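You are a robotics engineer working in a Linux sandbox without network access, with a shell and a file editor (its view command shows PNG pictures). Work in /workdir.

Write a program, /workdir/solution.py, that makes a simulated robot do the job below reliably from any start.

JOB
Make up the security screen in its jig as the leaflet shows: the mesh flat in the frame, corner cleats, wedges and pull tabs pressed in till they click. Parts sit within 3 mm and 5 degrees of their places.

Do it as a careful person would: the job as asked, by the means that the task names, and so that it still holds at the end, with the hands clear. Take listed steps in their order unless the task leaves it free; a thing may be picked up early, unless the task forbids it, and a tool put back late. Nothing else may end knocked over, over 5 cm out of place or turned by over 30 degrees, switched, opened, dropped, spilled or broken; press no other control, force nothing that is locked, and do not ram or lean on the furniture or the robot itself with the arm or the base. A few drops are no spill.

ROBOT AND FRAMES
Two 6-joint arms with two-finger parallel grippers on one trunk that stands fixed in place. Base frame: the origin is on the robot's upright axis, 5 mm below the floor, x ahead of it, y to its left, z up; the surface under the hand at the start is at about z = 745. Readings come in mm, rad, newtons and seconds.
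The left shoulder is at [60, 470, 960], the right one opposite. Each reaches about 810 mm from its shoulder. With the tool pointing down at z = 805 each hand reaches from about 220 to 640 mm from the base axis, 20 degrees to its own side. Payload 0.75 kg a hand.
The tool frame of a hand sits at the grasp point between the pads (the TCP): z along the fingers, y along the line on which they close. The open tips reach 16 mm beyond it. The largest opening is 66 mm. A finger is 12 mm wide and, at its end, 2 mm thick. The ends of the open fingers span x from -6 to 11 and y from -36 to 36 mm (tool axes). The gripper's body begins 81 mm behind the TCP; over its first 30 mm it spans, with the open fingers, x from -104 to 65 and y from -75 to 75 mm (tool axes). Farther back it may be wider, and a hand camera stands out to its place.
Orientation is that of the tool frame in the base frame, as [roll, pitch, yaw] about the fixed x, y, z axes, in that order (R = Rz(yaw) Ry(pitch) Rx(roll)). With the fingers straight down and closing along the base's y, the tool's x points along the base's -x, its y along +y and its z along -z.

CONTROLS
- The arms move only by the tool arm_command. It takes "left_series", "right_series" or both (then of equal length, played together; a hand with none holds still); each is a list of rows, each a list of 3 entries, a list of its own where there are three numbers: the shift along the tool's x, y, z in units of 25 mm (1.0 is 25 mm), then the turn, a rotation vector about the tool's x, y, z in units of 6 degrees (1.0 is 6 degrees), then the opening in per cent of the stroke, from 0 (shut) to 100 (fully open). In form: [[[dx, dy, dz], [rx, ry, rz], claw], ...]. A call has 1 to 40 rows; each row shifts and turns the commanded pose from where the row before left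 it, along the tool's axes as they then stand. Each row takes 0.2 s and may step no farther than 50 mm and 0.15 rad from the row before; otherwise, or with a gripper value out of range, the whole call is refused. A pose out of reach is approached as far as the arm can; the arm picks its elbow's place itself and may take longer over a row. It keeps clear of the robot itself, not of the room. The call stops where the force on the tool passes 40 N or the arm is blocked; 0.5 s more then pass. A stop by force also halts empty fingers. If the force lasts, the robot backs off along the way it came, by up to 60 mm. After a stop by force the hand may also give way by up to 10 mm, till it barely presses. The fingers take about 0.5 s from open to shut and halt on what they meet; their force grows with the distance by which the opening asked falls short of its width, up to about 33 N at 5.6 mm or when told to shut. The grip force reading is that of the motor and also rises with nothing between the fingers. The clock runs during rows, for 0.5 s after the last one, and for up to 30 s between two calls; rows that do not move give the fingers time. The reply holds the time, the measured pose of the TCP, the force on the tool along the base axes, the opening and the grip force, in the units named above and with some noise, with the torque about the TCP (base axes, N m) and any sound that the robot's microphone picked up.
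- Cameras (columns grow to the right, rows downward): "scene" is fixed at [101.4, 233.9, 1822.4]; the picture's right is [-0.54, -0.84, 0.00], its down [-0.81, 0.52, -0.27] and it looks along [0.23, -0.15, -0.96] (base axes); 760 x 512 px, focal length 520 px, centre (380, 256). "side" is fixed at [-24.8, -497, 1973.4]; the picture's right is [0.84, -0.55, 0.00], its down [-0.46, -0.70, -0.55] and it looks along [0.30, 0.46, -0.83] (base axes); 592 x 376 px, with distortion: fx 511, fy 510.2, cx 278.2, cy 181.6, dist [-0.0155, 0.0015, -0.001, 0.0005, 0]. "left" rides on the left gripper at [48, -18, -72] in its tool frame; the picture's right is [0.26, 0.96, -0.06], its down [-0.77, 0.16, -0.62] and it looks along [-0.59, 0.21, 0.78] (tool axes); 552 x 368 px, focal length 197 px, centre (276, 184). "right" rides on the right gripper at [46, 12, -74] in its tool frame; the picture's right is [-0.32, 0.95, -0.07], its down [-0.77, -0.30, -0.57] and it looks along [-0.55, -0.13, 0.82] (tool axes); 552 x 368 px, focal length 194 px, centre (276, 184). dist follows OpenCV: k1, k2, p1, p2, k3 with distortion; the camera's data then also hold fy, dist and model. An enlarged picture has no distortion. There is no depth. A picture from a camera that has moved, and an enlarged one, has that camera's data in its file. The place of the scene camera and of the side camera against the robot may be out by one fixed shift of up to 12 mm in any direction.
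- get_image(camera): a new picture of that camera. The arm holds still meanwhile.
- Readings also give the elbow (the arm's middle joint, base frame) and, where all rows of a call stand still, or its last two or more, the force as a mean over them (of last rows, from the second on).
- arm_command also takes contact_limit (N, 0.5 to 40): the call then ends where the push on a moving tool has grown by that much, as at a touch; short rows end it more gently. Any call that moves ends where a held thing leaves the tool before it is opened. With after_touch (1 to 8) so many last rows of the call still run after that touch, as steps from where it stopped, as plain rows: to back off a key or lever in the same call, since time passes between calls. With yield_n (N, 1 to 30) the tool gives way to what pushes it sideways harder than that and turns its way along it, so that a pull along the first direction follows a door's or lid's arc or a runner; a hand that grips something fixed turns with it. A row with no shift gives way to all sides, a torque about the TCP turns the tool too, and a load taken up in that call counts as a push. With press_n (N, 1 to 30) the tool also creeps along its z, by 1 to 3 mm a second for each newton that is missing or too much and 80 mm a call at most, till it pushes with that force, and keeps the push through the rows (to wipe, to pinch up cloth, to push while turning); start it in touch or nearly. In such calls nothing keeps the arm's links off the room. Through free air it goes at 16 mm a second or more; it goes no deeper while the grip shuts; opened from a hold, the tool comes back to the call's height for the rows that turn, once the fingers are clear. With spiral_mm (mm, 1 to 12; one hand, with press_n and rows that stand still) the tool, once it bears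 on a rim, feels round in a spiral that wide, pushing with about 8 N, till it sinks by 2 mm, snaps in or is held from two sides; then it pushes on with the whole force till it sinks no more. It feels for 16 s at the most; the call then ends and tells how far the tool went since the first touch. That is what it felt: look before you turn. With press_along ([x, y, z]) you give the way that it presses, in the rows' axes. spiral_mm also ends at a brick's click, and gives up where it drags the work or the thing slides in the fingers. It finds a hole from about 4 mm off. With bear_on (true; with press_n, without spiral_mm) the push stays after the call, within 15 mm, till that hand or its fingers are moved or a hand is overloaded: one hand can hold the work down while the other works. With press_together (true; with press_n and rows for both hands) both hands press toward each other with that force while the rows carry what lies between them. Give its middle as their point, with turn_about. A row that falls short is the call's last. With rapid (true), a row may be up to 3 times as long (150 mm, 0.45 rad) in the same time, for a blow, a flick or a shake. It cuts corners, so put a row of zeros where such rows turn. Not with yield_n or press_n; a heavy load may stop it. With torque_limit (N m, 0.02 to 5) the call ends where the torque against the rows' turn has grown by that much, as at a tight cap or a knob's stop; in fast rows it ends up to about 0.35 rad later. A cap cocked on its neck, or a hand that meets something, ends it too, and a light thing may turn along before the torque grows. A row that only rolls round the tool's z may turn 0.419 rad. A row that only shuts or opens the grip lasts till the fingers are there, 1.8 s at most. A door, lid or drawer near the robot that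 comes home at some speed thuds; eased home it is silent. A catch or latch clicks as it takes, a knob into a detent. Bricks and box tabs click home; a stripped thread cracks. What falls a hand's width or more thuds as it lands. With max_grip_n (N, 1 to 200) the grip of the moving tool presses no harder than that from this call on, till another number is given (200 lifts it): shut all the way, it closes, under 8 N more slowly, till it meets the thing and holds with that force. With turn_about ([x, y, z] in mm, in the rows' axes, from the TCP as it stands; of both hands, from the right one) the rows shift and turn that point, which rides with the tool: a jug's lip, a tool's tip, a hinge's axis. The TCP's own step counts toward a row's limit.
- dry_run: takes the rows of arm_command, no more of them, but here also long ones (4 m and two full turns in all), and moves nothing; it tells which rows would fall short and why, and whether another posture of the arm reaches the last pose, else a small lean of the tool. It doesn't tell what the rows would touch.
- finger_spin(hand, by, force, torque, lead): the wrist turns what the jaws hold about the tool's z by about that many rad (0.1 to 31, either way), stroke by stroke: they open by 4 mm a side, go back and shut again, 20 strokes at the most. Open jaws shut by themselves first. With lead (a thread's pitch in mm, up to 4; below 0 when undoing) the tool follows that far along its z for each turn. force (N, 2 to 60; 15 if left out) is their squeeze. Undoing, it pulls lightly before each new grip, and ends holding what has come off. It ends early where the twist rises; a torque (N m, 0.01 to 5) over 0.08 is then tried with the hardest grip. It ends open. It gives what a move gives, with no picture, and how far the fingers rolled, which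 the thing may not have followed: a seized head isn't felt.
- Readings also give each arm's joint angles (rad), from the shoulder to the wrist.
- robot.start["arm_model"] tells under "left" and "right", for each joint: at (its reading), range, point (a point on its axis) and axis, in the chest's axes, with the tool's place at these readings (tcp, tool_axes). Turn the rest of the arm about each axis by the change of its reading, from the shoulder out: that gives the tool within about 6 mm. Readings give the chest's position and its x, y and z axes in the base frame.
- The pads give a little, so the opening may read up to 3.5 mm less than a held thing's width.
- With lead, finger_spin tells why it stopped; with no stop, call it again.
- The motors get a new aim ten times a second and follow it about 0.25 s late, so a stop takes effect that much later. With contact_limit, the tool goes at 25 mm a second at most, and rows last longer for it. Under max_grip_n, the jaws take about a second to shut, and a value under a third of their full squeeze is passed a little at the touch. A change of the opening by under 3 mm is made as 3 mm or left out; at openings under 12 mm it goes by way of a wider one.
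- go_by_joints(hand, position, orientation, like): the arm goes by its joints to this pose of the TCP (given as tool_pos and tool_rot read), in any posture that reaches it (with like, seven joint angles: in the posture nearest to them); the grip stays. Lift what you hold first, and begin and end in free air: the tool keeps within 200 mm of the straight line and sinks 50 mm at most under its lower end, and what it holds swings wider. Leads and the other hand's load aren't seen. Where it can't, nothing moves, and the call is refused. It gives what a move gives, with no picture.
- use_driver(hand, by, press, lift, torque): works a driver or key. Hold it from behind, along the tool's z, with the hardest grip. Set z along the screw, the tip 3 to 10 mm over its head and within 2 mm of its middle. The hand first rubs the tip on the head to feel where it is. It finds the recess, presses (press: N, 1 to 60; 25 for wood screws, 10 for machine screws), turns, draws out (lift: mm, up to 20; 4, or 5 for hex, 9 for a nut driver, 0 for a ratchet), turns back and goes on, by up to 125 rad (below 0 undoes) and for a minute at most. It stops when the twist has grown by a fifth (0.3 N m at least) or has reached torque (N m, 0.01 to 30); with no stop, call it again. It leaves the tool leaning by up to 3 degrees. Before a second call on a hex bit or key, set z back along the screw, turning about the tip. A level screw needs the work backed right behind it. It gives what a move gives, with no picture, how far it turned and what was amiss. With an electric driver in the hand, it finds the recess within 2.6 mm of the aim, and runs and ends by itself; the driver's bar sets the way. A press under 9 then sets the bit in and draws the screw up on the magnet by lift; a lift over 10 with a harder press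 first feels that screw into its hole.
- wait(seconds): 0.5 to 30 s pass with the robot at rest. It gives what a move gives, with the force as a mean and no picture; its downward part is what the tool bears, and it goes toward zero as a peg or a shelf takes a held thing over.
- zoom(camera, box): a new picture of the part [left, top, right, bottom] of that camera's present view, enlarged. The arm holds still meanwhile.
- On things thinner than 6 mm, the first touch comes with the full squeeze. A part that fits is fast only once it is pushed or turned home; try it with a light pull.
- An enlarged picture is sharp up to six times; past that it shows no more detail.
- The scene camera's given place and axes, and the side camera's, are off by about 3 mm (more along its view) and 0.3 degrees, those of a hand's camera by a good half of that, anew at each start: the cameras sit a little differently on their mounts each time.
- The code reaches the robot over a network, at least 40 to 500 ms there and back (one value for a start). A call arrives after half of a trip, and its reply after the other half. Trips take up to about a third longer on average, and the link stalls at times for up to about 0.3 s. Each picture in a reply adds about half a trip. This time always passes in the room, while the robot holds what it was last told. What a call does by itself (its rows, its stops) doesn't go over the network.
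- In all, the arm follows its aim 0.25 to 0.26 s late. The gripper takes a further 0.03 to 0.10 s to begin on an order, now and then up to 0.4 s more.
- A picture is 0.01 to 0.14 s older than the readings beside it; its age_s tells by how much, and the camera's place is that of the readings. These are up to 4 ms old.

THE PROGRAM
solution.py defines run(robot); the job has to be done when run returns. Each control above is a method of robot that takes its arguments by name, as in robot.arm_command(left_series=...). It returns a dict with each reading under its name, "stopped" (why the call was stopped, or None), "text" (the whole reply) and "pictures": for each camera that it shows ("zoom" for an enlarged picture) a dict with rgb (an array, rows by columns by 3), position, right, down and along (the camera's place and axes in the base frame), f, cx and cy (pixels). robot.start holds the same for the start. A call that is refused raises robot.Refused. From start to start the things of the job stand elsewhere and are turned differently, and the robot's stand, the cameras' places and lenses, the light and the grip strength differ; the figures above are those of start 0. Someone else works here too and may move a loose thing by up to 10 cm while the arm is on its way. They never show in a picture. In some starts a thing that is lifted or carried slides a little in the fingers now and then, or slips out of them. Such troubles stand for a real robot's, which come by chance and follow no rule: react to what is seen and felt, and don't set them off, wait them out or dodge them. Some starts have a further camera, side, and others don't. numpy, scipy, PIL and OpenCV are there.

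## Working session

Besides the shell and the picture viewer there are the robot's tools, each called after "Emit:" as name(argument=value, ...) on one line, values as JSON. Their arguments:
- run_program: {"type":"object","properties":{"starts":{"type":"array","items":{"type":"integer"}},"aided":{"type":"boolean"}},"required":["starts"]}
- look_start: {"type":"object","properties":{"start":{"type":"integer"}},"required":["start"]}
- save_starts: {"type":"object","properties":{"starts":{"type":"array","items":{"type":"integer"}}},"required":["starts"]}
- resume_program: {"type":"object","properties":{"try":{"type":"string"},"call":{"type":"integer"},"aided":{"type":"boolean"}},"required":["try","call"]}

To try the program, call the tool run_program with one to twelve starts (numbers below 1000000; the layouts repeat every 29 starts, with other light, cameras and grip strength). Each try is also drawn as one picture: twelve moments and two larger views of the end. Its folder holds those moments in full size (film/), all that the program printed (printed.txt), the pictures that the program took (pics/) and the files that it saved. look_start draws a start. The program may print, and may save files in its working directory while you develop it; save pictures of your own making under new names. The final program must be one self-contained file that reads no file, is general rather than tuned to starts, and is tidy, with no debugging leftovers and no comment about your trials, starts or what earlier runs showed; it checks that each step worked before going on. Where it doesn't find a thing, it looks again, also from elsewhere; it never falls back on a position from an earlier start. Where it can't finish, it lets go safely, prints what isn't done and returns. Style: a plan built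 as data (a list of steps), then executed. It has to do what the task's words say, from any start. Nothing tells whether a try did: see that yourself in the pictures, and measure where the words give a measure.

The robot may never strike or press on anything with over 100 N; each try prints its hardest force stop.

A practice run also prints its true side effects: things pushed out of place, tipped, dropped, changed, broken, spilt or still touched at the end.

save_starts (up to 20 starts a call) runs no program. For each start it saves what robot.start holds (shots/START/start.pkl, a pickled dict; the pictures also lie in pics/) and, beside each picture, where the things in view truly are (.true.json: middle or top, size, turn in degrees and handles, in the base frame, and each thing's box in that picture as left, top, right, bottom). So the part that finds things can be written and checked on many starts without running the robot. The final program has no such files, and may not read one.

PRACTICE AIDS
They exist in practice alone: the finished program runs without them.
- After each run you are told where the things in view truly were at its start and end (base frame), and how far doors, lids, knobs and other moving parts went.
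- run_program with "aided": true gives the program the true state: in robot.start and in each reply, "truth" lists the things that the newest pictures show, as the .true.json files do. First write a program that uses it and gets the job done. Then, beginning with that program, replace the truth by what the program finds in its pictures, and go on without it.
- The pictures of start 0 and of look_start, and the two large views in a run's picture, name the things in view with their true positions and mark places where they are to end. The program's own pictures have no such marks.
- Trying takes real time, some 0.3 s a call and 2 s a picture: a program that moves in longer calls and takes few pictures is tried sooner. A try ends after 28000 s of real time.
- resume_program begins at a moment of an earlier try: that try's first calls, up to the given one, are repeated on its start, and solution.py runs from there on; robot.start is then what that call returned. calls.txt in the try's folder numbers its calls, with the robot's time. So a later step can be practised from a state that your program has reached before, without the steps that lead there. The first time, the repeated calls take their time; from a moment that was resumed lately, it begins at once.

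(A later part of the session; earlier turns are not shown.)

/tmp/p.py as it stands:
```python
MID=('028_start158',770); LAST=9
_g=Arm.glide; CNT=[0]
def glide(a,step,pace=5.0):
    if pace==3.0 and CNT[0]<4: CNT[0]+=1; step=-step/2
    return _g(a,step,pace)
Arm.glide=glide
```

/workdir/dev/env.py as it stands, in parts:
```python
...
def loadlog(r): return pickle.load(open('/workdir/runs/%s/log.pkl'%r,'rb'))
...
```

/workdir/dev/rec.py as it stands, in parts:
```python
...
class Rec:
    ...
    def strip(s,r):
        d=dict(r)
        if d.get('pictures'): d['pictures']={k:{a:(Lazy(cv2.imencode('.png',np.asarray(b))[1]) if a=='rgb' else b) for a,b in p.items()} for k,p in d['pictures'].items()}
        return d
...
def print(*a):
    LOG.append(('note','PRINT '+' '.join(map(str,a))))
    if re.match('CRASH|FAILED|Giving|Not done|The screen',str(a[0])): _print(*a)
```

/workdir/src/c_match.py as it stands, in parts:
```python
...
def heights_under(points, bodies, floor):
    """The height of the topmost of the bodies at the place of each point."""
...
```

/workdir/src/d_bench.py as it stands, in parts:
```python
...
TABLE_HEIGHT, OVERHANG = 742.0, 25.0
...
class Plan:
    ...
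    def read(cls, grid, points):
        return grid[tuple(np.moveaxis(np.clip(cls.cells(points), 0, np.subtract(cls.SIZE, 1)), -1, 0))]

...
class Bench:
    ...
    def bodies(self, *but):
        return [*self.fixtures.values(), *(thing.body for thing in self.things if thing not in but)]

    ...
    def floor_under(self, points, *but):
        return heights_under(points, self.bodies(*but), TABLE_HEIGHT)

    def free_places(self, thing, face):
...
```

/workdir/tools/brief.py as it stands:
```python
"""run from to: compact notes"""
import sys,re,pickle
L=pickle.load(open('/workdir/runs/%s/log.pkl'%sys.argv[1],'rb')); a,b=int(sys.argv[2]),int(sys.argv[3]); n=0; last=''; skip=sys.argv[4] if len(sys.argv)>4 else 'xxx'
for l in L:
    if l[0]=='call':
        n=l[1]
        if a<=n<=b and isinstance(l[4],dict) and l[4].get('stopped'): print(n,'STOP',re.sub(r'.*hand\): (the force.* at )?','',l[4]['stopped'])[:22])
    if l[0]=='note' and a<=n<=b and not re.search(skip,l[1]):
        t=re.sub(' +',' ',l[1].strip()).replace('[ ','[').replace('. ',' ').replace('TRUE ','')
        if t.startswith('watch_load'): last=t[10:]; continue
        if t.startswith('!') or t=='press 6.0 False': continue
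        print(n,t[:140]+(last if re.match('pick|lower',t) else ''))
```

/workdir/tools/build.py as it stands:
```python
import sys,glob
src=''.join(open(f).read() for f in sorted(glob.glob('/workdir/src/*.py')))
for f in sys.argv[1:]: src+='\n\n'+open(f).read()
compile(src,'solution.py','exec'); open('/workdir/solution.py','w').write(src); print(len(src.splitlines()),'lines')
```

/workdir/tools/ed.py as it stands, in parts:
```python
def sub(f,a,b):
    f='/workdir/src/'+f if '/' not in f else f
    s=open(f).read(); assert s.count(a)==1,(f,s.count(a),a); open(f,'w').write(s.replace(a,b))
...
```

```bash
cd /workdir && cat > /tmp/e5.py <<'EOF'
exec(open('/workdir/tools/ed.py').read())
sub('d_bench.py',"""        return heights_under(points, self.bodies(*but), TABLE_HEIGHT)
""","""        bodies = [body for body in self.bodies(*but) if body is not self.fixtures.get('leaflet')]
        return heights_under(points, bodies, TABLE_HEIGHT)
""")
EOF
python3 /tmp/e5.py; cat dev/mid.py; echo "MID=('034_start222',554); LAST=10" > /tmp/p.py; python3 tools/build.py dev/dbg.py dev/mid.py /tmp/p.py dev/rec.py; cat dev/rec.py; sed -n '26,200p' dev/dbg.py
```

```text
def init(f,robot):
    n=0
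    for l in pickle.load(open('/workdir/runs/%s/log.pkl'%MID[0],'rb')):
        if l[0]=='start': robot.start={**robot.start,'pictures':{k:{**p,'rgb':cv2.imdecode(p['rgb'],1)} for k,p in l[1]['pictures'].items()}}; first={**l[1],'pictures':robot.start['pictures']}
        if l[0]=='call': n=l[1]
        if l[0]=='state' and n<=MID[1]: blob=l[1]
    now,robot.start=robot.start,first; _init(f,robot)
    load_state(f,blob); f.skip=sum(t.seated for t in f.bench.things); robot.n=MID[1]; f.parked=set(); f.calibrated=set(f.arms)
    for a in f.arms: a.note(now); a.lose_aim()
Fitter.__init__=init
2540 lines
import pickle,traceback,time
CAP=1700
SIDE=open('side.bin','w+b')
class Lazy:
    def __init__(s,b): SIDE.seek(0,2); s.a,s.n=SIDE.tell(),len(b); SIDE.write(b.tobytes())
    def __reduce__(s): SIDE.seek(s.a); return np.frombuffer,(SIDE.read(s.n),'u1')
_run=run; _match=match; LOG=[]
SHAPES={}; LASTPIC=[0]; _vi=View.__init__; _wo=View.woven
def vinit(s,*a,**k): _vi(s,*a,**k); s.n=LASTPIC[0]; s.wov=None
def woven(s,*a): v=_wo(s,*a); v.wov=a; return v
View.__init__=vinit; View.woven=woven; _si=Shape.__init__
def sinit(s,solids,scale=1.0): _si(s,solids,scale); s.key=len(SHAPES); SHAPES[s.key]=([tuple(x) for x in solids],scale)
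Shape.__init__=sinit; LOG.append(('shapes',SHAPES))
def match(sights,bodies,pivot,doubt):
    m=_match(sights,bodies,pivot,doubt); t=twist_between(np.eye(4),m.motion,pivot); B=lambda bs:[(b.shape.key,b.pose.astype('f4')) for b in bs]
    who=[f.name for f in traceback.extract_stack()[:-1] if f.name not in('new','<genexpr>')]
    LOG.append(('match','.'.join(who[-2:]),m.share,m.count,t,([(v.n,v.wov,v.pose.copy(),B(o)) for v,o in sights],B(bodies),np.array(pivot),doubt.copy()),m.score)); return m
class Rec:
    def __init__(s,r): s.r=r; s.start=r.start; s.Refused=r.Refused; s.n=0; LOG.append(('start',s.strip(r.start)))
    def strip(s,r):
        d=dict(r)
        if d.get('pictures'): d['pictures']={k:{a:(Lazy(cv2.imencode('.png',np.asarray(b))[1]) if a=='rgb' else b) for a,b in p.items()} for k,p in d['pictures'].items()}
        return d
    def __getattr__(s,name):
        def call(**k):
            if s.n>CAP: raise SystemExit('call cap')
            s.n+=1; LASTPIC[0]=s.n; who=[f.name for f in traceback.extract_stack()[-10:-1]]
            try: r=getattr(s.r,name)(**k)
            except s.r.Refused as e: LOG.append(('call',s.n,name,k,str(e),who)); raise
            LOG.append(('call',s.n,name,k,s.strip(r),who)); return r
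        return call
def run(robot):
    try: _run(Rec(robot))
    except Exception: print('CRASH',traceback.format_exc(limit=-2)[-420:])
    finally:
        with open('log.pkl','wb') as fh: p=pickle.Pickler(fh); p.fast=True; p.dump(LOG)
        SIDE.truncate(0)

_print=print
def print(*a):
    LOG.append(('note','PRINT '+' '.join(map(str,a))))
    if re.match('CRASH|FAILED|Giving|Not done|The screen',str(a[0])): _print(*a)
    b.things=[]
    for d in T:
        t=Thing(None,None,None); vars(t).update(d); t.kind=b.kinds[t.kind]; b.things.append(t)
    for a,(v,c,p,k) in zip(f.arms,A):
        vars(a).update(v); vars(a.calibration).update(c)
        if p: f.parked.add(a)
        if k: f.calibrated.add(a)
RESUME=[]; LAST=99
_co=Fitter.carry_out; _init=Fitter.__init__
def init(f,robot):
    _init(f,robot); f.skip=0
    if robot.start['time']>1:
        for run_ in RESUME:
            t=None
            for l in pickle.load(open('/workdir/runs/%s/log.pkl'%run_,'rb')):
                if l[0]=='call' and isinstance(l[4],dict): t,n=l[4].get('time'),l[1]
                if l[0]=='state' and t and abs(t-robot.start['time'])<.15 and not f.skip: load_state(f,l[1]); f.skip=sum(t.seated for t in f.bench.things); robot.n=n
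        assert f.skip,'no state'
def carry_out(f,step):
    k=[s.title for s in PLAN].index(step.title)
    if k<f.skip or k>LAST: return
    note('STEP',k,step.title); _co(f,step); save_state(f)
Fitter.carry_out=carry_out; Fitter.__init__=init
def logged(cls,name,fmt):
    old=getattr(cls,name)
    def new(s,*a,**k):
        try: r=old(s,*a,**k)
        except Trouble as e: note('  !',name,e); raise
        note('  ',name,fmt(s,r,*a)); return r
    setattr(cls,name,new)
def seat_of(f): return f.bench.jig@shift((f.bench.scale-1)*f.step.place[:3,3])@f.step.place
def off(f,t):
    g=nearest_alike(t,seat_of(f)); return tw(np.eye(4),inv(g)@t.pose,t.kind.shape.middle)
def gtxt(m): return '%s cost %.1f at %s z %s'%(m.arm.side,m.cost,apply(m.grip.pose,TIP),np.degrees(np.arcsin(m.grip.pose[:2,2])).round())
for n in ('seat','spread'): logged(Fitter,n,lambda f,r,m:'%s off %s click %s'%(gtxt(m),off(f,m.thing),m.thing.clicked))
for n in ('relay','haul','tumble','rescue'): logged(Fitter,n,lambda f,r,m:'%s to %s'%(gtxt(m),m.thing.middle))
logged(Fitter,'pick',lambda f,r,m:'w %.1f in hand %s'%(m.arm.width,tw(np.eye(4),m.grip.pose@m.arm.load_in_tool,apply(m.grip.pose,TIP))))
logged(Fitter,'touch',lambda f,r,*a:'%.1f'%r)
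logged(Fitter,'lower',lambda f,r,m,*a:'%s'%tw(np.eye(4),inv(m.goal)@m.arm.pose@m.arm.load_in_tool,m.thing.kind.shape.middle))
logged(Fitter,'inspect',lambda f,r,a,t:'%s'%off(f,t))
logged(Fitter,'watch_sheet',lambda f,r,t:'%s %s'%(off(f,t),np.array(misfit(t,seat_of(f)))))
logged(Fitter,'survey',lambda f,r,*a:' '.join('%s%.1f%s%s'%(''.join(w[0] for w in t.kind.name.split())+'?'*bool(t.unclear),t.merit,t.middle.round().astype(int),'' if t.pose[2,2]>.95 else '/%d'%np.degrees(np.arccos(t.pose[2,2]))) for t in f.bench.things if not t.seated and t.kind.name==f.step.kind))
logged(Arm,'press',lambda a,r,F:'%s %s'%(F,r))
def true_of(t):
    for l in LOG[::-1]:
        if l[0]=='call' and isinstance(l[4],dict) and l[4].get('pictures'):
            T=[(np.linalg.norm(np.array(x['centre'])-t.middle),k,x) for k,x in enumerate(l[4].get('truth',[])) if t.kind.name.split()[-1] in x['name'] and 'board' not in x['name'] and 'rest' not in x['name']]
            if not T: return ''
            x=min(T)[2]; return 'TRUE d%s tilt %d vs %.0f'%((np.array(x['centre'])-t.middle).round().astype(int),x['tilt'],np.degrees(np.arccos(min(1,t.pose[2,2]))))
logged(Fitter,'watch_load',lambda f,r,a,*x:true_of(a.load))
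logged(Fitter,'review',lambda f,r,a,t,s:'%s %s %s'%(r,off(f,t),true_of(t)))
```

Emit:
resume_program(try="034_start222", call=554, aided=true)

```text
start 222: the program ran to its end; ended at 1093 s after 155 calls; force stops 0; side effects: none; picture: runs/035_start222/film.png
truly, at the start (base frame, mm): long frame bar middle [513.0, 424.0, 753.0], turned 167.0 degrees; short frame bar middle [731.0, 264.0, 753.0], turned -86.0 degrees; long frame bar middle [594.0, 259.0, 753.0], turned -96.0 degrees; short frame bar middle [512.0, 213.0, 753.0], turned -101.0 degrees; steel mesh sheet middle [634.0, -365.0, 774.0], turned -92.0 degrees; corner cleat middle [390.0, 177.0, 753.0], turned -81.0 degrees; long mesh wedge middle [660.0, -225.0, 753.0], turned 179.0 degrees; corner cleat middle [386.0, -37.0, 753.0], turned -56.0 degrees; short mesh wedge middle [424.0, -302.0, 762.0], turned 82.0 degrees; pull tab middle [382.0, 116.0, 752.0], turned -38.0 degrees; corner cleat middle [403.0, -167.0, 753.0], turned -21.0 degrees; long mesh wedge middle [464.0, -307.0, 762.0], turned -98.0 degrees; corner cleat middle [414.0, 24.0, 753.0], turned 73.0 degrees; short mesh wedge middle [374.0, -453.0, 753.0], turned -77.0 degrees; pull tab middle [433.0, 283.0, 752.0], turned 94.0 degrees; wedge board middle [444.0, -305.0, 753.0], turned -98.0 degrees
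truly, at the end (base frame, mm): long frame bar middle [646.0, -45.0, 764.0], turned 91.0 degrees; short frame bar middle [580.0, -143.0, 764.0], turned 1.0 degrees; long frame bar middle [510.0, -47.0, 764.0], turned -89.0 degrees; short frame bar middle [577.0, 50.0, 764.0], turned -179.0 degrees; steel mesh sheet middle [577.0, -46.0, 769.0], turned -89.0 degrees; corner cleat middle [514.0, 44.0, 771.0], turned -179.0 degrees; long mesh wedge middle [516.0, -47.0, 771.0], turned -89.0 degrees; corner cleat middle [517.0, -138.0, 771.0], turned -89.0 degrees; short mesh wedge middle [424.0, -302.0, 762.0], turned 82.0 degrees; pull tab middle [382.0, 116.0, 752.0], turned -38.0 degrees; corner cleat middle [642.0, -136.0, 771.0], turned 1.0 degrees; long mesh wedge middle [641.0, -45.0, 771.0], turned -89.0 degrees; corner cleat middle [640.0, 46.0, 771.0], turned 91.0 degrees; short mesh wedge middle [374.0, -453.0, 753.0], turned -77.0 degrees; pull tab middle [433.0, 283.0, 752.0], turned 94.0 degrees
The screen is made up.
```

```bash
cd /workdir; python3 tools/brief.py 035_start222 554 800 | cut -c1-170 | head -40;  echo "MID=('034_start221',484); LAST=10" > /tmp/p.py; python3 tools/build.py dev/dbg.py dev/mid.py /tmp/p.py dev/rec.py
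```

```text
559 survey lw1.6[468 -310 758] lw?1.3[659 -225 765]/89
562 inspect [-181.5 -19.3 -3.3 60.5 58 73.2]
566 touch -0.7
567 PRINT far long wedge: the long wedge was missed by the fingers
572 survey lw1.6[468 -310 758] lw1.5[664 -231 748]/49
583 pick w 14.0 in hand [-3.4 0.6 -0.8 0.1 2 -1 ] d[-5 3 3] tilt 0 vs 3
589 lower [1 3.1 2.1 -19.3 0.2 0.2] d[-4 3 5] tilt 17 vs 20
614 lower [0.6 1.3 1.9 -20 -0.2 -0.1] d[-5 2 4] tilt 19 vs 20
650 review True [-0.6 0.2 2.7 -0.1 0.9 -0.2] d[-3 3 2] tilt 0 vs 1
650 seat right cost 11.6 at [-51.9 0 9.8] z [35 0.] off [-0.6 0.2 2.7 -0.1 0.9 -0.2] click False
655 touch -1.8
659 press 30.0 True
660 STEP 10 near long wedge
664 survey lw1.5[664 -231 748]/49
675 pick w 14.4 in hand [-2.7 0.1 -0.9 -13.6 -0.3 -0.1] d[-4 2 4] tilt 43 vs 34
682 lower [1.3 -0 -1.1 -1.2 -0.2 -0.2] d[-4 3 3] tilt 8 vs 1
704 press 30.0 True
706 seat right cost 6.5 at [-51.9 -0.1 9 ] z [0 -14.] off [-0.6 0.2 0.7 -0.1 -0.6 -0.4] click True
709 PRINT The screen is made up.
2540 lines
```

Emit:
resume_program(try="034_start221", call=484, aided=true)

```text
start 221: the program crashed; ended at 2487 s after 1217 calls; force stops 15, the hardest at 46 N; side effects: none; picture: runs/036_start221/film.png
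truly, at the start (base frame, mm): long frame bar middle [684.0, 375.0, 752.0], turned 56.0 degrees; short frame bar middle [498.0, 233.0, 752.0], turned -82.0 degrees; long frame bar middle [550.0, 297.0, 752.0], turned -75.0 degrees; short frame bar middle [405.0, 278.0, 752.0], turned -71.0 degrees; steel mesh sheet middle [614.0, -315.0, 771.0], turned -106.0 degrees; corner cleat middle [408.0, 431.0, 752.0], turned 132.0 degrees; long mesh wedge middle [482.0, -303.0, 761.0], turned -80.0 degrees; corner cleat middle [359.0, 198.0, 752.0], turned -87.0 degrees; short mesh wedge middle [402.0, -316.0, 761.0], turned 100.0 degrees; pull tab middle [387.0, 36.0, 751.0], turned -144.0 degrees; corner cleat middle [359.0, 109.0, 752.0], turned -147.0 degrees; long mesh wedge middle [442.0, -309.0, 761.0], turned -80.0 degrees; corner cleat middle [397.0, -47.0, 752.0], turned -137.0 degrees; short mesh wedge middle [414.0, -162.0, 752.0], turned -17.0 degrees; pull tab middle [335.0, -2.0, 751.0], turned -102.0 degrees; wedge board middle [422.0, -313.0, 753.0], turned -80.0 degrees
truly, at the end (base frame, mm): long frame bar middle [472.0, -6.0, 763.0], turned -89.0 degrees; short frame bar middle [544.0, -103.0, 763.0], turned 1.0 degrees; long frame bar middle [611.0, -3.0, 763.0], turned 91.0 degrees; short frame bar middle [539.0, 94.0, 763.0], turned -179.0 degrees; steel mesh sheet middle [539.0, -9.0, 771.0], turned -88.0 degrees; corner cleat middle [475.0, 86.0, 770.0], turned -178.0 degrees; long mesh wedge middle [478.0, -7.0, 772.0], turned 91.0 degrees; corner cleat middle [603.0, 90.0, 770.0], turned 91.0 degrees; short mesh wedge middle [404.0, -317.0, 761.0], turned 101.0 degrees; pull tab middle [387.0, 36.0, 751.0], turned -144.0 degrees; corner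 cleat middle [480.0, -99.0, 770.0], turned -88.0 degrees; long mesh wedge middle [605.0, -3.0, 770.0], turned -89.0 degrees; corner cleat middle [608.0, -96.0, 770.0], turned 1.0 degrees; short mesh wedge middle [414.0, -162.0, 752.0], turned -17.0 degrees; pull tab middle [335.0, -2.0, 751.0], turned -102.0 degrees; wedge board middle [424.0, -313.0, 753.0], turned -80.0 degrees
call cap
```

```bash
cd /workdir; python3 tools/brief.py 036_start221 484 1000 | cut -c1-170 | head -70
```

```text
489 survey lw1.8[434 -314 758] lw1.4[474 -308 758]
501 pick w 14.3 in hand [-3.1 0.5 -0.4 0.4 2.2 -0 ] d[8 5 2] tilt 0 vs 1
518 lower [1.4 1.3 2.6 -15.7 -0.3 -0.1] d[9 5 3] tilt 16 vs 16
551 lower [0.8 1.5 1.3 -15.7 -0.2 0.1] d[7 3 4] tilt 16 vs 16
599 lower [-0.1 2.3 1.2 -19.8 0.1 0.1] d[7 3 5] tilt 20 vs 20
645 lower [-0.8 2.5 1.8 -19.9 0.2 -0.2] d[7 3 4] tilt 21 vs 20
680 lower [-0.6 2.7 1.3 -20.1 -0 0 ] d[8 3 4] tilt 20 vs 20
708 PRINT far long wedge: the long wedge does not go in
715 lower [-0.1 -0.1 -0.4 0.1 0.1 0.2] d[7 3 5] tilt 1 vs 0
726 survey lw1.8[339 144 749] lw1.8[477 -306 758]
737 pick w 14.3 in hand [1.7 -0.4 4.8 0.1 -0.2 -0.5] d[7 5 2] tilt 0 vs 0
747 lower [0.7 1.6 4.8 -12.5 0.4 0.2] d[9 5 -2] tilt 13 vs 13
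785 lower [-0.3 1.7 3.1 -12.7 0.1 0.3] d[7 5 4] tilt 12 vs 13
843 lower [0.1 2.2 2 -15.8 0.3 0.2] d[6 5 4] tilt 16 vs 16
877 review True [2.4 -0.3 3.5 0.8 -0.8 0.3] d[8 3 1] tilt 0 vs 1
877 seat left cost 8.4 at [53 0 10.3] z [-41 0.] off [2.4 -0.3 3.5 0.8 -0.8 0.3] click False
881 touch -2.3
887 press 30.0 False
889 review True [1.4 -1.4 3.9 0.4 -1 0 ] d[7 4 1] tilt 0 vs 1
897 touch -2.1
902 press 33.0 True
903 STEP 10 near long wedge
905 survey lw1.8[477 -306 758]
914 pick w 14.3 in hand [-0.4 0.4 -2.1 -0.3 0.4 0.5] d[8 5 5] tilt 0 vs 1
925 lower [-1.1 2.1 2.9 0.3 0.4 -0.1] d[8 4 4] tilt 1 vs 0
954 lower [-0.2 0.2 3.6 0.3 0.3 0.2] d[7 3 4] tilt 3 vs 0
989 lower [-1.1 0.7 4.3 0.3 0.3 -0 ] d[8 4 1] tilt 4 vs 0
```

```bash
cd /workdir && cat tools/tru.py; python3 tools/tru.py 034_start221 440 490 sheet 540 -5 | cut -c1-900; python3 tools/tru.py 036_start221 484 1700 sheet 540 -5 | cut -c1-1500;  python3 tools/brief.py 034_start221 440 486 | cut -c1-170; python3 tools/brief.py 036_start221 990 1700 | cut -c1-130 | head -30
```

```text
"""True place of the thing nearest to a point, at each picture: run from to word x y"""
exec(open('/workdir/dev/env.py').read())
L=loadlog(sys.argv[1]); a,b=int(sys.argv[2]),int(sys.argv[3]); P=np.array(sys.argv[5:7],float)
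for l in L:
    if l[0]=='call' and a<=l[1]<=b and isinstance(l[4],dict) and l[4].get('pictures') and l[2]=='get_image':
        T=[x for x in l[4].get('truth',[]) if sys.argv[4] in x['name'] and 'board' not in x['name']]
        if T: x=min(T,key=lambda x:np.linalg.norm(x['centre'][:2]-P)); print(l[1],{k:v for k,v in x.items() if k in('centre','tilt','turn','yaw','turned')})
441 {'centre': [538.0, -8.0, 771.0], 'yaw': -92.0, 'tilt': 0}
458 {'centre': [542.0, -5.0, 771.0], 'yaw': -90.0, 'tilt': 0}
470 {'centre': [542.0, -6.0, 771.0], 'yaw': -90.0, 'tilt': 0}
485 {'centre': [544.0, -6.0, 771.0], 'yaw': -91.0, 'tilt': 0}
488 {'centre': [544.0, -6.0, 771.0], 'yaw': -91.0, 'tilt': 0}
489 {'centre': [544.0, -6.0, 771.0], 'yaw': -91.0, 'tilt': 0}
492 {'centre': [544.0, -6.0, 771.0], 'yaw': -91.0, 'tilt': 0}
495 {'centre': [544.0, -6.0, 771.0], 'yaw': -91.0, 'tilt': 0}
501 {'centre': [544.0, -6.0, 771.0], 'yaw': -91.0, 'tilt': 0}
503 {'centre': [544.0, -6.0, 771.0], 'yaw': -91.0, 'tilt': 0}
511 {'centre': [544.0, -6.0, 771.0], 'yaw': -91.0, 'tilt': 0}
515 {'centre': [544.0, -6.0, 771.0], 'yaw': -91.0, 'tilt': 0}
539 {'centre': [543.0, -7.0, 771.0], 'yaw': -91.0, 'tilt': 0}
542 {'centre': [542.0, -8.0, 771.0], 'yaw': -91.0, 'tilt': 0}
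544 {'centre': [542.0, -8.0, 771.0], 'yaw': -91.0, 'tilt': 0}
548 {'centre': [542.0, -8.0, 771.0], 'yaw': -91.0, 'tilt': 0}
583 {'centre': [540.0, -8.0, 771.0], 'yaw': -91.0, 'tilt': 0}
586 {'centre': [539.0, -8.0, 771.0], 'yaw': -91.0, 'tilt': 0}
588 {'centre': [539.0, -8.0, 771.0], 'yaw': -91.0, 'tilt': 0}
598 {'centre': [539.0, -8.0, 771.0], 'yaw': -91.0, 'tilt': 0}
629 {'centre': [539.0, -9.0, 771.0], 'yaw': -91.0, 'tilt': 1}
632 {'centre': [539.0, -9.0, 771.0], 'yaw': -91.0, 'tilt': 1}
634 {'centre': [539.0, -9.0, 771.0], 'yaw': -91.0, 'tilt': 1}
642 {'centre': [539.0, -9.0, 771.0], 'yaw': -91.0, 'tilt': 1}
669 {'centre': [539.0, -9.0, 771.0], 'yaw': -91.0, 'tilt': 1}
672 {'centre': [538.0, -10.0, 771.0], 'yaw': -91.0, 'tilt': 1}
674 {'centre': [538.0, -10.0, 771.0], 'yaw': -91.0, 'tilt': 1}
679 {'centre': [538.0, -10.0, 771.0], 'yaw': -91.0, 'tilt': 1}
707 {'centre': [538.0, -10.0, 771.0], 'yaw': -91.0, 'tilt': 1}
711 {'centre': [538.0, -10.0, 771.0], 'yaw': -91.0, 'tilt': 1}
713 {'centre': [538.0, -10.0, 771.0], 'yaw': -91.0, 'tilt': 1}
721 {'centre': [538.0, -10.0, 771.0], 'yaw': -91.0, 'tilt': 1}
729 {'centre': [538.0, -10.0, 771.0], 'yaw': -91.0, 'tilt': 1}
732 {'centre': [538.0, -10.0, 771.0], 'yaw': -91.0, 'tilt': 1}
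737 {'centre': [538.0, -10.0, 771.0], 'yaw': -91.0, 'tilt': 1}
739 {'centre': [538.0, -10.0, 771.0], 'yaw': -91.0, 'tilt': 1}
744 {'centre': [538.0, -10.0, 771.0], 'yaw': -91.0, 'tilt': 1}
773 {'centre': [537.0, -10.0, 772.0], 'yaw': -91.0, 'tilt': 1}
776 {'centre': [537.0, -10.0, 771.0], 'yaw': -91.0, 'tilt': 1}
778 {'centre': [537.0, -10.0, 771.0], 'yaw': -91.0, 'tilt': 1}
782 {'centre': [537.0, -10.0, 771.0], 'yaw': -91.0, 'tilt': 1}
810 {'centre': [537.0, -10.0, 771.0], 'yaw': -91.0, 'tilt': 1}
813 {'centre': [537.0, -10.0, 771.0], 'yaw': -91.0, 'tilt': 1}
815 {'centre': [537.0, -10.0, 771.0], 'yaw': -91.0, 'tilt': 1}
823 {'centre': [537.0, -10.0, 771.0], 'yaw': -91.0, 'tilt': 1}
831 {'centre': [537.0, -10.0, 771.0], 'yaw': -91.0, 'tilt': 1}
837 {'centre': [537.0, -10.0, 771.0], 'yaw': -91.0, 'tilt': 1}
842 {'centre': [537.0, -10.0, 771.0], 'yaw': -91.0, 'tilt': 1}
863 {'centre': [537.0, -10.0, 773.0], 'yaw': -91.0, 'tilt': 1}
877 {'centre': [537.0, -7.0, 771.0], 'yaw': -89.0, 'tilt': 0}
879 {'centre': [537.0, -7.0, 771.0], 'yaw': -89.0, 'tilt': 0}
889 {'centre': [537.0, -7.0, 771.0], 'yaw': -89.0, 'tilt': 0}
892 {'centre': [537.0, -7.0, 771.0], 'yaw': -89.0, 'tilt': 0}
905 {'centre': [537.0, -7.0, 771.0], 'yaw': -89.0, 'tilt': 0}
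908 {'centre': [537.0, -7.0, 771.0], 'yaw': -89.0, 'tilt': 0}
910 {'centre': [537.0, -7.0, 771.0], 'yaw': -89.0, 'tilt': 0}
914 {'centre': [537.0, -7.0, 771.0], 'yaw': -89.0, 'tilt': 0}
916 {'centre': [537.0, -7.0, 771.0], 'yaw': -89.0, 'tilt': 0}
922 {'centre': [537.0, -7.0, 771.0], 'yaw': -89.0, 'tilt': 0}
938 {'centre': [536.0, -6.0, 771.0], 'yaw': -90.0, 'tilt': 0}
941 {'centre': [535.0, -7.0, 771.0], 'yaw': -90.0, 'tilt': 0}
943 {'centre': [535.0, -7.0, 771.0], 'yaw': -90.0, 'tilt': 0}
948 {'centre': [535.0, -7.0, 771.0], 'yaw': -90.0, 'tilt': 0}
952 {'centre': [535.0, -7.0, 771.0], 'yaw': -90.0, 'tilt': 0}
968 {'centre': [538.0, -6.0, 771.0], 'yaw': -90.0, 'tilt': 0}
971 {'centre': [538.0, -6.0, 771.0], 'yaw': -90.0, 'tilt': 0}
973 {'centre': [538.0, -6.0, 771.0], 'yaw': -90.0, 'tilt': 0}
979 {'centre': [538.0, -6.0, 771.0], 'yaw': -90.0, 'tilt': 0}
983 {'centre': [538.0, -6.0, 771.0], 'yaw': -90.0, 'tilt': 0}
985 {'centre': [538.0, -6.0, 771.0], 'yaw': -90.0, 'tilt': 0}
987 {'centre': [538.0, -6.0, 771.0], 'yaw': -90.0, 'tilt': 0}
1015 {'centre': [539.0, -6.0, 771.0], 'yaw': -89.0, 'tilt': 0}
1018 {'centre': [539.0, -6.0, 771.0], 'yaw': -89.0, 'tilt': 0}
1020 {'centre': [539.0, -6.0, 771.0], 'yaw': -89.0, 'tilt': 0}
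1026 {'centre': [539.0, -6.0, 771.0], 'yaw': -89.0, 'tilt': 0}
1032 {'centre': [539.0, -6.0, 771.0], 'yaw': -89.0, 'tilt': 0}
1036 {'centre': [539.0, -6.0, 771.0], 'yaw': -89.0, 'tilt': 0}
1039 {'centre': [539.0, -6.0, 771.0], 'yaw': -89.0, 'tilt': 0}
1074 {'centre': [539.0, -7.0, 771.0], 'yaw': -89.0, 'tilt': 0}
1081 {'centre': [539.0, -7.0, 771.0], 'yaw': -89.0, 'tilt': 0}
1084 {'centre': [539.0, -7.0, 771.0], 'yaw': -89.0, 'tilt': 0}
1086 {'centre': [539.0, -7.0, 771.0], 'yaw': -89.0, 'tilt': 0}
1097 {'centre': [540.0, -7.0, 771.0], 'yaw': -89.0, 'tilt': 0}
1101 {'centre': [540.0, -7.0, 771.0], 'yaw': -89.0, 'tilt': 0}
1111 {'centre': [539.0, -7.0, 771.0], 'yaw': -89.0, 'tilt': 0}
1116 {'centre': [539.0, -7.0, 771.0], 'yaw': -89.0, 'tilt': 0}
1129 {'centre': [539.0, -7.0, 771.0], 'yaw': -89.0, 'tilt': 0}
1132 {'centre': [539.0, -7.0, 771.0], 'yaw': -89.0, 'tilt': 0}
1134 {'centre': [539.0, -7.0, 771.0], 'yaw': -89.0, 'tilt': 0}
1139 {'centre': [539.0, -6.0, 771.0], 'yaw': -89.0, 'tilt': 0}
1141 {'centre': [539.0, -6.0, 771.0], 'yaw': -89.0, 'tilt': 0}
1143 {'centre': [539.0, -6.0, 771.0], 'yaw': -89.0, 'tilt': 0}
1150 {'centre': [539.0, -6.0, 771.0], 'yaw': -89.0, 'tilt': 0}
1182 {'centre': [539.0, -6.0, 771.0], 'yaw': -88.0, 'tilt': 0}
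1189 {'centre': [539.0, -6.0, 771.0], 'yaw': -88.0, 'tilt': 0}
1192 {'centre': [539.0, -6.0, 771.0], 'yaw': -88.0, 'tilt': 0}
1194 {'centre': [539.0, -6.0, 771.0], 'yaw': -88.0, 'tilt': 0}
1200 {'centre': [539.0, -6.0, 771.0], 'yaw': -88.0, 'tilt': 0}
1204 {'centre': [539.0, -6.0, 771.0], 'yaw': -88.0, 'tilt': 0}
1208 {'centre': [539.0, -6.0, 771.0], 'yaw': -88.0, 'tilt': 0}
1238 {'centre': [539.0, -7.0, 771.0], 'yaw': -89.0, 'tilt': 0}
1245 {'centre': [539.0, -6.0, 771.0], 'yaw': -89.0, 'tilt': 0}
1248 {'centre': [539.0, -6.0, 771.0], 'yaw': -89.0, 'tilt': 0}
1253 {'centre': [539.0, -6.0, 771.0], 'yaw': -89.0, 'tilt': 0}
1263 {'centre': [539.0, -6.0, 771.0], 'yaw': -89.0, 'tilt': 0}
1266 {'centre': [539.0, -6.0, 771.0], 'yaw': -89.0, 'tilt': 0}
1277 {'centre': [539.0, -6.0, 771.0], 'yaw': -89.0, 'tilt': 0}
1282 {'centre': [539.0, -6.0, 771.0], 'yaw': -89.0, 'tilt': 0}
1293 {'centre': [539.0, -6.0, 771.0], 'yaw': -89.0, 'tilt': 0}
1296 {'centre': [539.0, -6.0, 771.0], 'yaw': -89.0, 'tilt': 0}
1298 {'centre': [539.0, -6.0, 771.0], 'yaw': -89.0, 'tilt': 0}
1303 {'centre': [539.0, -8.0, 771.0], 'yaw': -89.0, 'tilt': 0}
1305 {'centre': [539.0, -8.0, 771.0], 'yaw': -89.0, 'tilt': 0}
1307 {'centre': [539.0, -8.0, 771.0], 'yaw': -89.0, 'tilt': 0}
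1309 {'centre': [539.0, -8.0, 771.0], 'yaw': -89.0, 'tilt': 0}
1339 {'centre': [539.0, -7.0, 771.0], 'yaw': -89.0, 'tilt': 0}
1346 {'centre': [539.0, -7.0, 771.0], 'yaw': -89.0, 'tilt': 0}
1349 {'centre': [539.0, -7.0, 771.0], 'yaw': -89.0, 'tilt': 0}
1353 {'centre': [539.0, -7.0, 771.0], 'yaw': -89.0, 'tilt': 0}
1364 {'centre': [540.0, -7.0, 771.0], 'yaw': -89.0, 'tilt': 0}
1367 {'centre': [540.0, -7.0, 771.0], 'yaw': -89.0, 'tilt': 0}
1380 {'centre': [540.0, -7.0, 771.0], 'yaw': -89.0, 'tilt': 0}
1384 {'centre': [540.0, -7.0, 771.0], 'yaw': -89.0, 'tilt': 0}
1395 {'centre': [539.0, -8.0, 771.0], 'yaw': -89.0, 'tilt': 0}
1398 {'centre': [539.0, -8.0, 771.0], 'yaw': -89.0, 'tilt': 0}
1400 {'centre': [539.0, -8.0, 771.0], 'yaw': -89.0, 'tilt': 0}
1406 {'centre': [538.0, -8.0, 771.0], 'yaw': -89.0, 'tilt': 0}
1408 {'centre': [538.0, -8.0, 771.0], 'yaw': -89.0, 'tilt': 0}
1410 {'centre': [538.0, -8.0, 771.0], 'yaw': -89.0, 'tilt': 0}
1415 {'centre': [538.0, -8.0, 771.0], 'yaw': -89.0, 'tilt': 0}
1443 {'centre': [538.0, -7.0, 771.0], 'yaw': -88.0, 'tilt': 1}
1450 {'centre': [539.0, -8.0, 771.0], 'yaw': -88.0, 'tilt': 0}
1453 {'centre': [539.0, -8.0, 771.0], 'yaw': -88.0, 'tilt': 0}
1458 {'centre': [539.0, -8.0, 771.0], 'yaw': -88.0, 'tilt': 0}
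1470 {'centre': [539.0, -7.0, 771.0], 'yaw': -88.0, 'tilt': 0}
1473 {'centre': [539.0, -7.0, 771.0], 'yaw': -88.0, 'tilt': 0}
1484 {'centre': [540.0, -7.0, 771.0], 'yaw': -88.0, 'tilt': 0}
1489 {'centre': [540.0, -7.0, 771.0], 'yaw': -88.0, 'tilt': 0}
1501 {'centre': [540.0, -7.0, 771.0], 'yaw': -89.0, 'tilt': 0}
1504 {'centre': [540.0, -7.0, 771.0], 'yaw': -89.0, 'tilt': 0}
1507 {'centre': [540.0, -7.0, 771.0], 'yaw': -89.0, 'tilt': 0}
1513 {'centre': [539.0, -8.0, 771.0], 'yaw': -89.0, 'tilt': 0}
1515 {'centre': [539.0, -8.0, 771.0], 'yaw': -89.0, 'tilt': 0}
1517 {'centre': [539.0, -8.0, 771.0], 'yaw': -89.0, 'tilt': 0}
1521 {'centre': [539.0, -8.0, 771.0], 'yaw': -89.0, 'tilt': 0}
1542 {'centre': [539.0, -7.0, 771.0], 'yaw': -89.0, 'tilt': 0}
1549 {'centre': [539.0, -7.0, 771.0], 'yaw': -89.0, 'tilt': 0}
1552 {'centre': [540.0, -8.0, 771.0], 'yaw': -89.0, 'tilt': 0}
1556 {'centre': [540.0, -8.0, 771.0], 'yaw': -89.0, 'tilt': 0}
1567 {'centre': [540.0, -8.0, 771.0], 'yaw': -89.0, 'tilt': 0}
1570 {'centre': [540.0, -8.0, 771.0], 'yaw': -89.0, 'tilt': 0}
1582 {'centre': [540.0, -8.0, 771.0], 'yaw': -89.0, 'tilt': 0}
1587 {'centre': [540.0, -8.0, 771.0], 'yaw': -89.0, 'tilt': 0}
1599 {'centre': [539.0, -9.0, 771.0], 'yaw': -88.0, 'tilt': 0}
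1602 {'centre': [539.0, -9.0, 771.0], 'yaw': -88.0, 'tilt': 0}
1606 {'centre': [539.0, -9.0, 771.0], 'yaw': -88.0, 'tilt': 0}
1614 {'centre': [540.0, -10.0, 771.0], 'yaw': -89.0, 'tilt': 0}
1616 {'centre': [540.0, -10.0, 771.0], 'yaw': -89.0, 'tilt': 0}
1618 {'centre': [540.0, -10.0, 771.0], 'yaw': -89.0, 'tilt': 0}
1621 {'centre': [540.0, -10.0, 771.0], 'yaw': -89.0, 'tilt': 0}
1626 {'centre': [540.0, -10.0, 771.0], 'yaw': -89.0, 'tilt': 0}
1629 {'centre': [540.0, -10.0, 771.0], 'yaw': -89.0, 'tilt': 0}
1633 {'centre': [540.0, -10.0, 771.0], 'yaw': -89.0, 'tilt': 0}
1662 {'centre': [539.0, -9.0, 771.0], 'yaw': -88.0, 'tilt': 0}
1669 {'centre': [539.0, -9.0, 771.0], 'yaw': -88.0, 'tilt': 0}
1672 {'centre': [539.0, -9.0, 771.0], 'yaw': -88.0, 'tilt': 0}
1674 {'centre': [539.0, -9.0, 771.0], 'yaw': -88.0, 'tilt': 0}
1684 {'centre': [539.0, -9.0, 771.0], 'yaw': -88.0, 'tilt': 0}
1689 {'centre': [539.0, -9.0, 771.0], 'yaw': -88.0, 'tilt': 0}
446 touch 1.8
453 haul left cost 0.0 at [-20.9 1.5 4.3] z [26 9.] to [535.1 -7.1 766.8]
455 watch_sheet [0.3 0.5 1.3 0 0 -0.1] [0.6 1.3]
461 touch 1.5
465 haul left cost 0.0 at [-20.9 -18.5 4.3] z [26 9.] to [532.4 -8.2 766.8]
467 watch_sheet [2.8 0.1 1.3 0 0 -0.2] [2.9 1.3]
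474 touch 1.8
482 haul left cost 0.0 at [-20.9 -18.5 4.3] z [26 9.] to [534 -5 766.8]
484 watch_sheet [3.3 2.8 1.3 0 0 -0.1] [3.3 1.3]
484 STEP 9 far long wedge
485 survey lw1.8[434 -314 758] lw1.4[474 -308 758]
1041 lower [0.6 0.2 -2 -0 -0.1 -0.1] d[8 3 3] tilt 2 vs 0
1080 press 30.0 False
1084 review True [0 -1 1.9 3.2 -0.6 -0.2] d[8 3 3] tilt 0 vs 3
1084 seat right cost 0.7 at [53 0 7.9] z [-10 0.] off [0 -1 1.9 3.2 -0.6 -0.2] click False
1090 touch -0.2
1095 STOP 42 N (the readings are
1095 press 30.0 False
1097 review False [-0 0 0 0 0 0.] d[8 4 4] tilt 0 vs 0
1104 touch 1.9
1109 STOP 42 N (the readings are
1109 press 33.0 False
1111 review True [0.8 -0.9 1 -0.1 -0.1 -0.1] d[9 5 3] tilt 0 vs 0
1121 touch 0.8
1127 STOP 43 N (the readings are
1127 press 36.0 False
1129 review True [-1.6 0.5 0.7 -0.1 0.1 -0 ] d[7 2 4] tilt 0 vs 0
1139 pick w 14.3 in hand [1.3 -0.1 1.1 0.1 0 0.2] d[7 3 2] tilt 1 vs 2
1152 lower [1.5 0.8 -0.1 0.3 -0.2 -0.3] d[7 5 3] tilt 2 vs 0
1188 press 30.0 False
1211 lower [0.9 1.7 -0.2 0.3 -0.5 -0.1] d[8 6 3] tilt 1 vs 0
1244 press 30.0 False
1248 review False [-0 0 0 0 0 0.] d[8 5 4] tilt 0 vs 0
1248 seat left cost 0.7 at [-53 0 7.9] z [10 0.] off [-0 0 0 0 0 0.] click False
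1256 touch 2.1
1261 STOP 46 N (the readings are
1261 press 30.0 False
1263 review True [0.5 -1 1 -0.2 -0.1 -0 ] d[9 6 3] tilt 0 vs 0
1269 touch 0.8
1275 STOP 40 N (the readings are
1275 press 33.0 False
```

```bash
cd /workdir && cat > dev/t_mesh9.py <<'EOF'
exec(open('/workdir/dev/env.py').read())
for r in sys.argv[1:]:
    L=loadlog(r.replace('s','_start')); out=''; T=None; on=False
    for l in L:
        if l[0]=='call' and isinstance(l[4],dict) and l[4].get('pictures') and l[4].get('truth'):
            t=l[4]['truth']; m=[x for x in t if 'sheet' in x['name']]; B=[x for x in t if 'bar' in x['name']]
            if m and len(B)==4: T=(m[0],B)
        if l[0]!='note': continue
        s=l[1].strip()
        if s.startswith('STEP'): on=s.startswith('STEP 8')
        if not on: continue
        if s.startswith('watch_sheet') and T:
            v=[float(x) for x in re.findall(r'-?\d+\.?\d*',s)]; m,B=T; c=np.mean([x['centre'] for x in B],0); d=np.array(m['centre'])-c
            out+=' V(%.1f %.1f %.1f)T(%.0f %.0f z%.0f)'%(v[0],v[1],v[5],d[1],d[0],d[2])
        if s.startswith('touch'): out+=' t'+s.split()[1]
        if s.startswith('haul'): out+=s.split()[1][0]
        if s.startswith('spread'): out+=' S'
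    print(r,out.replace('-0.0','0').replace('-0 ','0 '))
EOF
python3 dev/t_mesh9.py 034s213 034s218 034s219 034s220 034s221 034s222 034s225 034s229 034s28 033s176 033s192 033s193 033s194 033s195 033s197 028s145 028s146 028s147 028s148 028s150 028s151 028s153 028s154 028s155 028s157 028s159; sed -n '/^def match_weave/,/^def /p' src/c_match.py
```

```text
034s213  S V(1.7 1.2 -2.3)T(-2 1 z8) t1.3r V(-0.7 -1.0 0.0)T(0 -1 z5) t-0.8r V(1.1 0.7 0)T(-2 1 z5)
034s218  S V(0.8 -3.0 -1.6)T(-1 -4 z8) t1.1l V(0.6 -0.4 -0.8)T(-1 -1 z7) t0.3l V(0 0 -0.4)T(0 0 z6) t-0.6l V(-0.2 0.0 -0.3)T(0 0 z6)
034s219  S V(-9.2 0.6 0.2)T(9 -1 z7) t-0.1l V(-5.6 0.7 0.1)T(6 0 z7) t0.4l V(-1.8 -1.0 -0.1)T(2 -1 z6) t-0.6l V(-0.4 1.3 0.1)T(0 1 z5) t-0.9l V(-0.4 -0.5 0.2)T(0 -1 z5) t-0.4l V(0 -0.4 -0.2)T(0 0 z5)
034s220  S V(0.3 0 -0.2)T(0 -1 z7) t-0.6l V(-1.1 -0.9 0)T(1 -1 z6)
034s221  S V(3.4 -1.5 0)T(-3 -4 z8) t1.8l V(0.3 0.5 -0.1)T(0 0 z8) t1.5l V(2.8 0.1 -0.2)T(-1 0 z8) t1.8l V(3.3 2.8 -0.1)T(-1 2 z8)
034s222  S V(0.1 -0.1 -0.6)T(0 0 z6) t-0.5r V(0.2 -0.3 -0.3)T(0 0 z5)
034s225  S V(1.8 0.4 -0.2)T(-2 0 z7) t0.1r V(0.3 -0.7 0)T(0 -1 z5) t-0.8r V(0.5 -0.8 0)T(0 -1 z5)
034s229  S V(4.7 -0.2 -0.2)T(-4 0 z8) t0.6r V(-1.4 0.7 0)T(1 0 z6) t-0.9r V(1.5 -1.1 0)T(-1 -2 z6) t-0.2l V(-0.9 0.9 0)T(1 0 z6) t-0.9r V(1.5 -1.1 0)T(-1 -2 z6)
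034s28  S V(-9.4 -2.1 0)T(10 -1 z8) t1.7r V(-0.9 -0.3 0)T(0 0 z7) t0.6r V(0.4 -0.4 -0.1)T(0 -1 z6)
033s176  S V(3.3 0.2 -0.3)T(-3 -1 z7) t0.0l V(0.2 -0.4 0.2)T(0 -1 z5) t-0.7l V(0.5 1.3 0.0)T(0 1 z5)
033s192  S V(-9.3 0.7 0.0)T(9 0 z7) t0.7r V(0.8 -1.1 -0.1)T(-1 -2 z6) t-0.9l V(-1.5 0.5 -0.2)T(1 0 z6) t-0.4r V(0.8 -1.2 -0.2)T(-1 -1 z6) t-0.9l V(-1.5 1.0 -0.2)T(1 1 z6)
033s193 
033s194  S V(-8.4 6.2 -1.0)T(10 4 z9) t1.1r V(0 -0.8 0.1)T(0 0 z6) t-1.2r V(-0.5 0.7 0.0)T(0 0 z6)
033s195  S V(-7.1 0.9 -0.5)T(6 0 z8) t2.4r V(0.5 -3.3 -0.3)T(-2 -4 z7) t0.8r V(-0.1 -0.3 0)T(0 0 z6) t-0.4r V(0.3 0.2 0.1)T(0 0 z6)
033s197  S V(-14.8 -16.1 1.0)T(12 -18 z9) t1.8r V(-11.4 -8.8 2.7)T(10 -12 z9) t0.1r V(-5.4 -3.2 -0.6)T(4 -6 z8) t0r V(-5.5 -5.7 -0.6)T(4 -6 z8) t2.0l V(0.5 -0.1 0.3)T(0 0 z5) t-0.8r V(-0.7 0.8 0.1)T(0 0 z5)
028s145  S V(-1.0 0 -0.3)T(1 0 z5) t0.0l V(0.4 0.4 -0.2)T(0 0 z5)
028s146  S V(-0.6 -3.8 -0.1)T(0 -4 z6) t0.8r V(0.4 -0.3 -0.1)T(0 -1 z5) t-0.1l V(-1.4 -0.3 -0.1)T(0 -1 z5) t-0.3r V(0.7 0.6 0.0)T(-2 1 z5)
028s147  S V(-12.0 -14.2 -7.1)T(10 -16 z9) t1.1l V(-11.0 -14.1 -7.0)T(12 -16 z9) t7.3l V(-11.2 -10.7 -6.4)T(10 -12 z9) t1.2l V(-12.2 -10.3 -6.5)T(11 -12 z9) t7.3l V(-11.3 -9.3 -6.3)T(10 -12 z9) t0.7l V(-11.2 -8.2 -6.4)T(10 -10 z9) t6.6l V(-9.8 -8.3 -6.6)T(9 -10 z8) t1.0l V(-6.7 -2.3 -8.3)T(6 -4 z8) t1.5l V(-5.8 -0.8 -6.8)T(6 -2 z8) t1.4l V(-6.6 -1.7 -6.0)T(6 -4 z8) t1.4l V(2.8 -4.0 -5.8)T(-4 -4 z8) t1.1l V(-3.1 -1.1 -4.9)T(3 -2 z8) t1.4l V(3.3 3.1 -3.9)T(0 2 z8) t1.6l V(-11.2 -2.2 -4.1)T(6 -2 z8) t1.2l V(1.7 2.4 -1.3)T(1 2 z7) t1.0l V(-4.4 -0.6 0)T(4 -2 z7) t1.0l V(0.8 0.9 0.1)T(-1 0 z5) t-1.0l V(-0.9 -0.7 0.0)T(1 -2 z5)
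028s148  S V(-10.5 3.9 0.1)T(10 4 z7) t0.9l V(-5.8 7.0 0.7)T(5 6 z7) t0.8l V(-8.7 8.9 0.1)T(8 9 z7) t1.4l V(-1.0 -0.5 0.1)T(1 0 z5) t-0.8l V(0.4 -0.2 0)T(0 0 z5)
028s150  S V(1.7 0.0 -0.6)T(-2 0 z7) t0.3r V(-0.8 0.1 -0.8)T(0 0 z6) t-0.5r V(0.5 -0.4 0.0)T(-1 -1 z6) t-0.8r V(-0.2 -0.3 -0.5)T(0 0 z6)
028s151  S V(-9.8 -0.8 0)T(10 -2 z8) t1.9l V(-6.4 0.6 0.0)T(6 0 z7) t1.2l V(-1.5 -1.0 0)T(1 -2 z7) t0.4l V(0.6 0.7 0.1)T(-1 1 z6) t0.2l V(-0.9 -1.0 0)T(1 -1 z6)
028s153  S V(-9.6 3.9 0.1)T(11 4 z8) t1.5l V(0.3 0.7 0.2)T(0 1 z7) t0.1l V(0 -0.4 0.2)T(1 0 z6)
028s154  S V(1.5 1.5 -2.2)T(-2 0 z9) t1.6l V(-0.7 -0.7 -0.2)T(0 0 z7) t-0.3l V(-0.1 0.4 0.0)T(0 0 z7)
028s155  S V(-7.0 1.3 -2.1)T(6 1 z8) t1.7r V(0.7 -1.8 0.0)T(-1 -2 z6) t-0.2r V(0.3 -0.8 -0.2)T(0 -1 z5) t-0.8r V(0.7 -1.0 0)T(-1 -1 z5)
028s157  S V(-9.5 1.0 0)T(10 0 z7) t0.2r V(-5.4 -1.1 -0.1)T(6 -1 z7) t0.4r V(-1.2 0 -0.5)T(2 0 z7) t0.4r V(1.1 -1.1 -0.1)T(0 0 z6) t-1.4l V(-0.8 0.7 0)T(2 1 z6)
028s159  S V(-4.0 4.3 0.3)T(4 4 z9) t1.6r V(-2.6 1.6 -1.1)T(3 1 z8) t1.2r V(-2.1 1.2 -0.8)T(2 1 z8) t0.9r V(-1.2 -0.1 -0.2)T(1 -1 z7) t0.5r V(-0.1 -1.2 -0.1)T(0 -1 z6)
def match_weave(view, body):
    """The pose of a level wire mesh near the body's, and the share of it in which the period of its wires shows."""
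    (shape, pose), fine, size = body, 6, 2560
    pitch, marks = WIRE_PITCH * shape.high[0] / MESH_LONG, np.arange(-65, 65, 1 / fine)
    grid, wave = np.dstack(np.meshgrid(pitch * marks, pitch * marks, 1.0, indexing='ij')), np.exp(2j * np.pi * marks)
    halves, crossings = shape.high[:2] / pitch, marks[::fine]

    def grain():
        tones = np.log(sample(view.rgb, view.project(apply(pose, grid))[0]) + 20)
        return tones - cv2.GaussianBlur(tones, (0, 0), 4)

    def ripple(axis, middles=marks, breadth=3.3):
        """From 0 to 1, how clearly the wires that run along the axis show: along it, in strips with these middles."""
        strips = np.exp(-0.5 * ((marks - np.c_[middles]) / breadth) ** 2) / (2.5 * breadth * fine)
        energy = (np.abs(np.tensordot(grain(), strips * wave, (1 - axis, 1))) ** 2).sum(1)
        return energy / (energy + 0.022 ** 2)

    layers = (np.pad(np.float32(layer), (0, size - len(marks))) for layer in np.moveaxis(grain(), 2, 0))
    power = np.fft.fftshift(sum((cv2.dft(layer, flags=cv2.DFT_COMPLEX_OUTPUT) ** 2).sum(2) for layer in layers))
    yaws = np.linspace(-45, 135, 9000, endpoint=False) * DEG
    rings = size / fine * np.linspace(0.97, 1.02, 25)[:, None, None] * np.c_[np.sin(yaws), np.cos(yaws)]
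    ring = sample(power, size / 2 + rings).max(0).reshape(2, -1).sum(0)
    pose = pose @ turn(yaws[gaussian_filter1d(ring, 8).argmax()] * Z)
    # The middle of the mesh is at a crossing of two wires; the ends of the wires tell at which.
    pose = pose @ shift(*(np.angle(-ripple(axis).sum(1) @ wave) * pitch / (2 * np.pi) for axis in (0, 1)), 0)
    woven, window = np.minimum(ripple(0), ripple(1).T), [2 * round(fine * half) + 1 for half in halves]
    shares = np.array([cv2.blur(woven, window[::-way])[::fine, ::fine] for way in SIDES])
    crosswise, *crossing = np.unravel_index(shares.argmax(), shares.shape)
    pose, near = pose @ shift(*(pitch * crossings[crossing]), 0) @ turn(crosswise * np.pi / 2 * Z), np.arange(-2, 3)
    ends = [(np.abs(marks - np.c_[near]) < halves[axis]) @ ripple(axis, [0], 0.4 * halves[1 - axis]) for axis in (0, 1)]
    return pose @ shift(*(pitch * near[sums.argmax()] for sums in ends), 0), shares.max()


def doubt_of(shifts, turns, axes=np.eye(3)):
```

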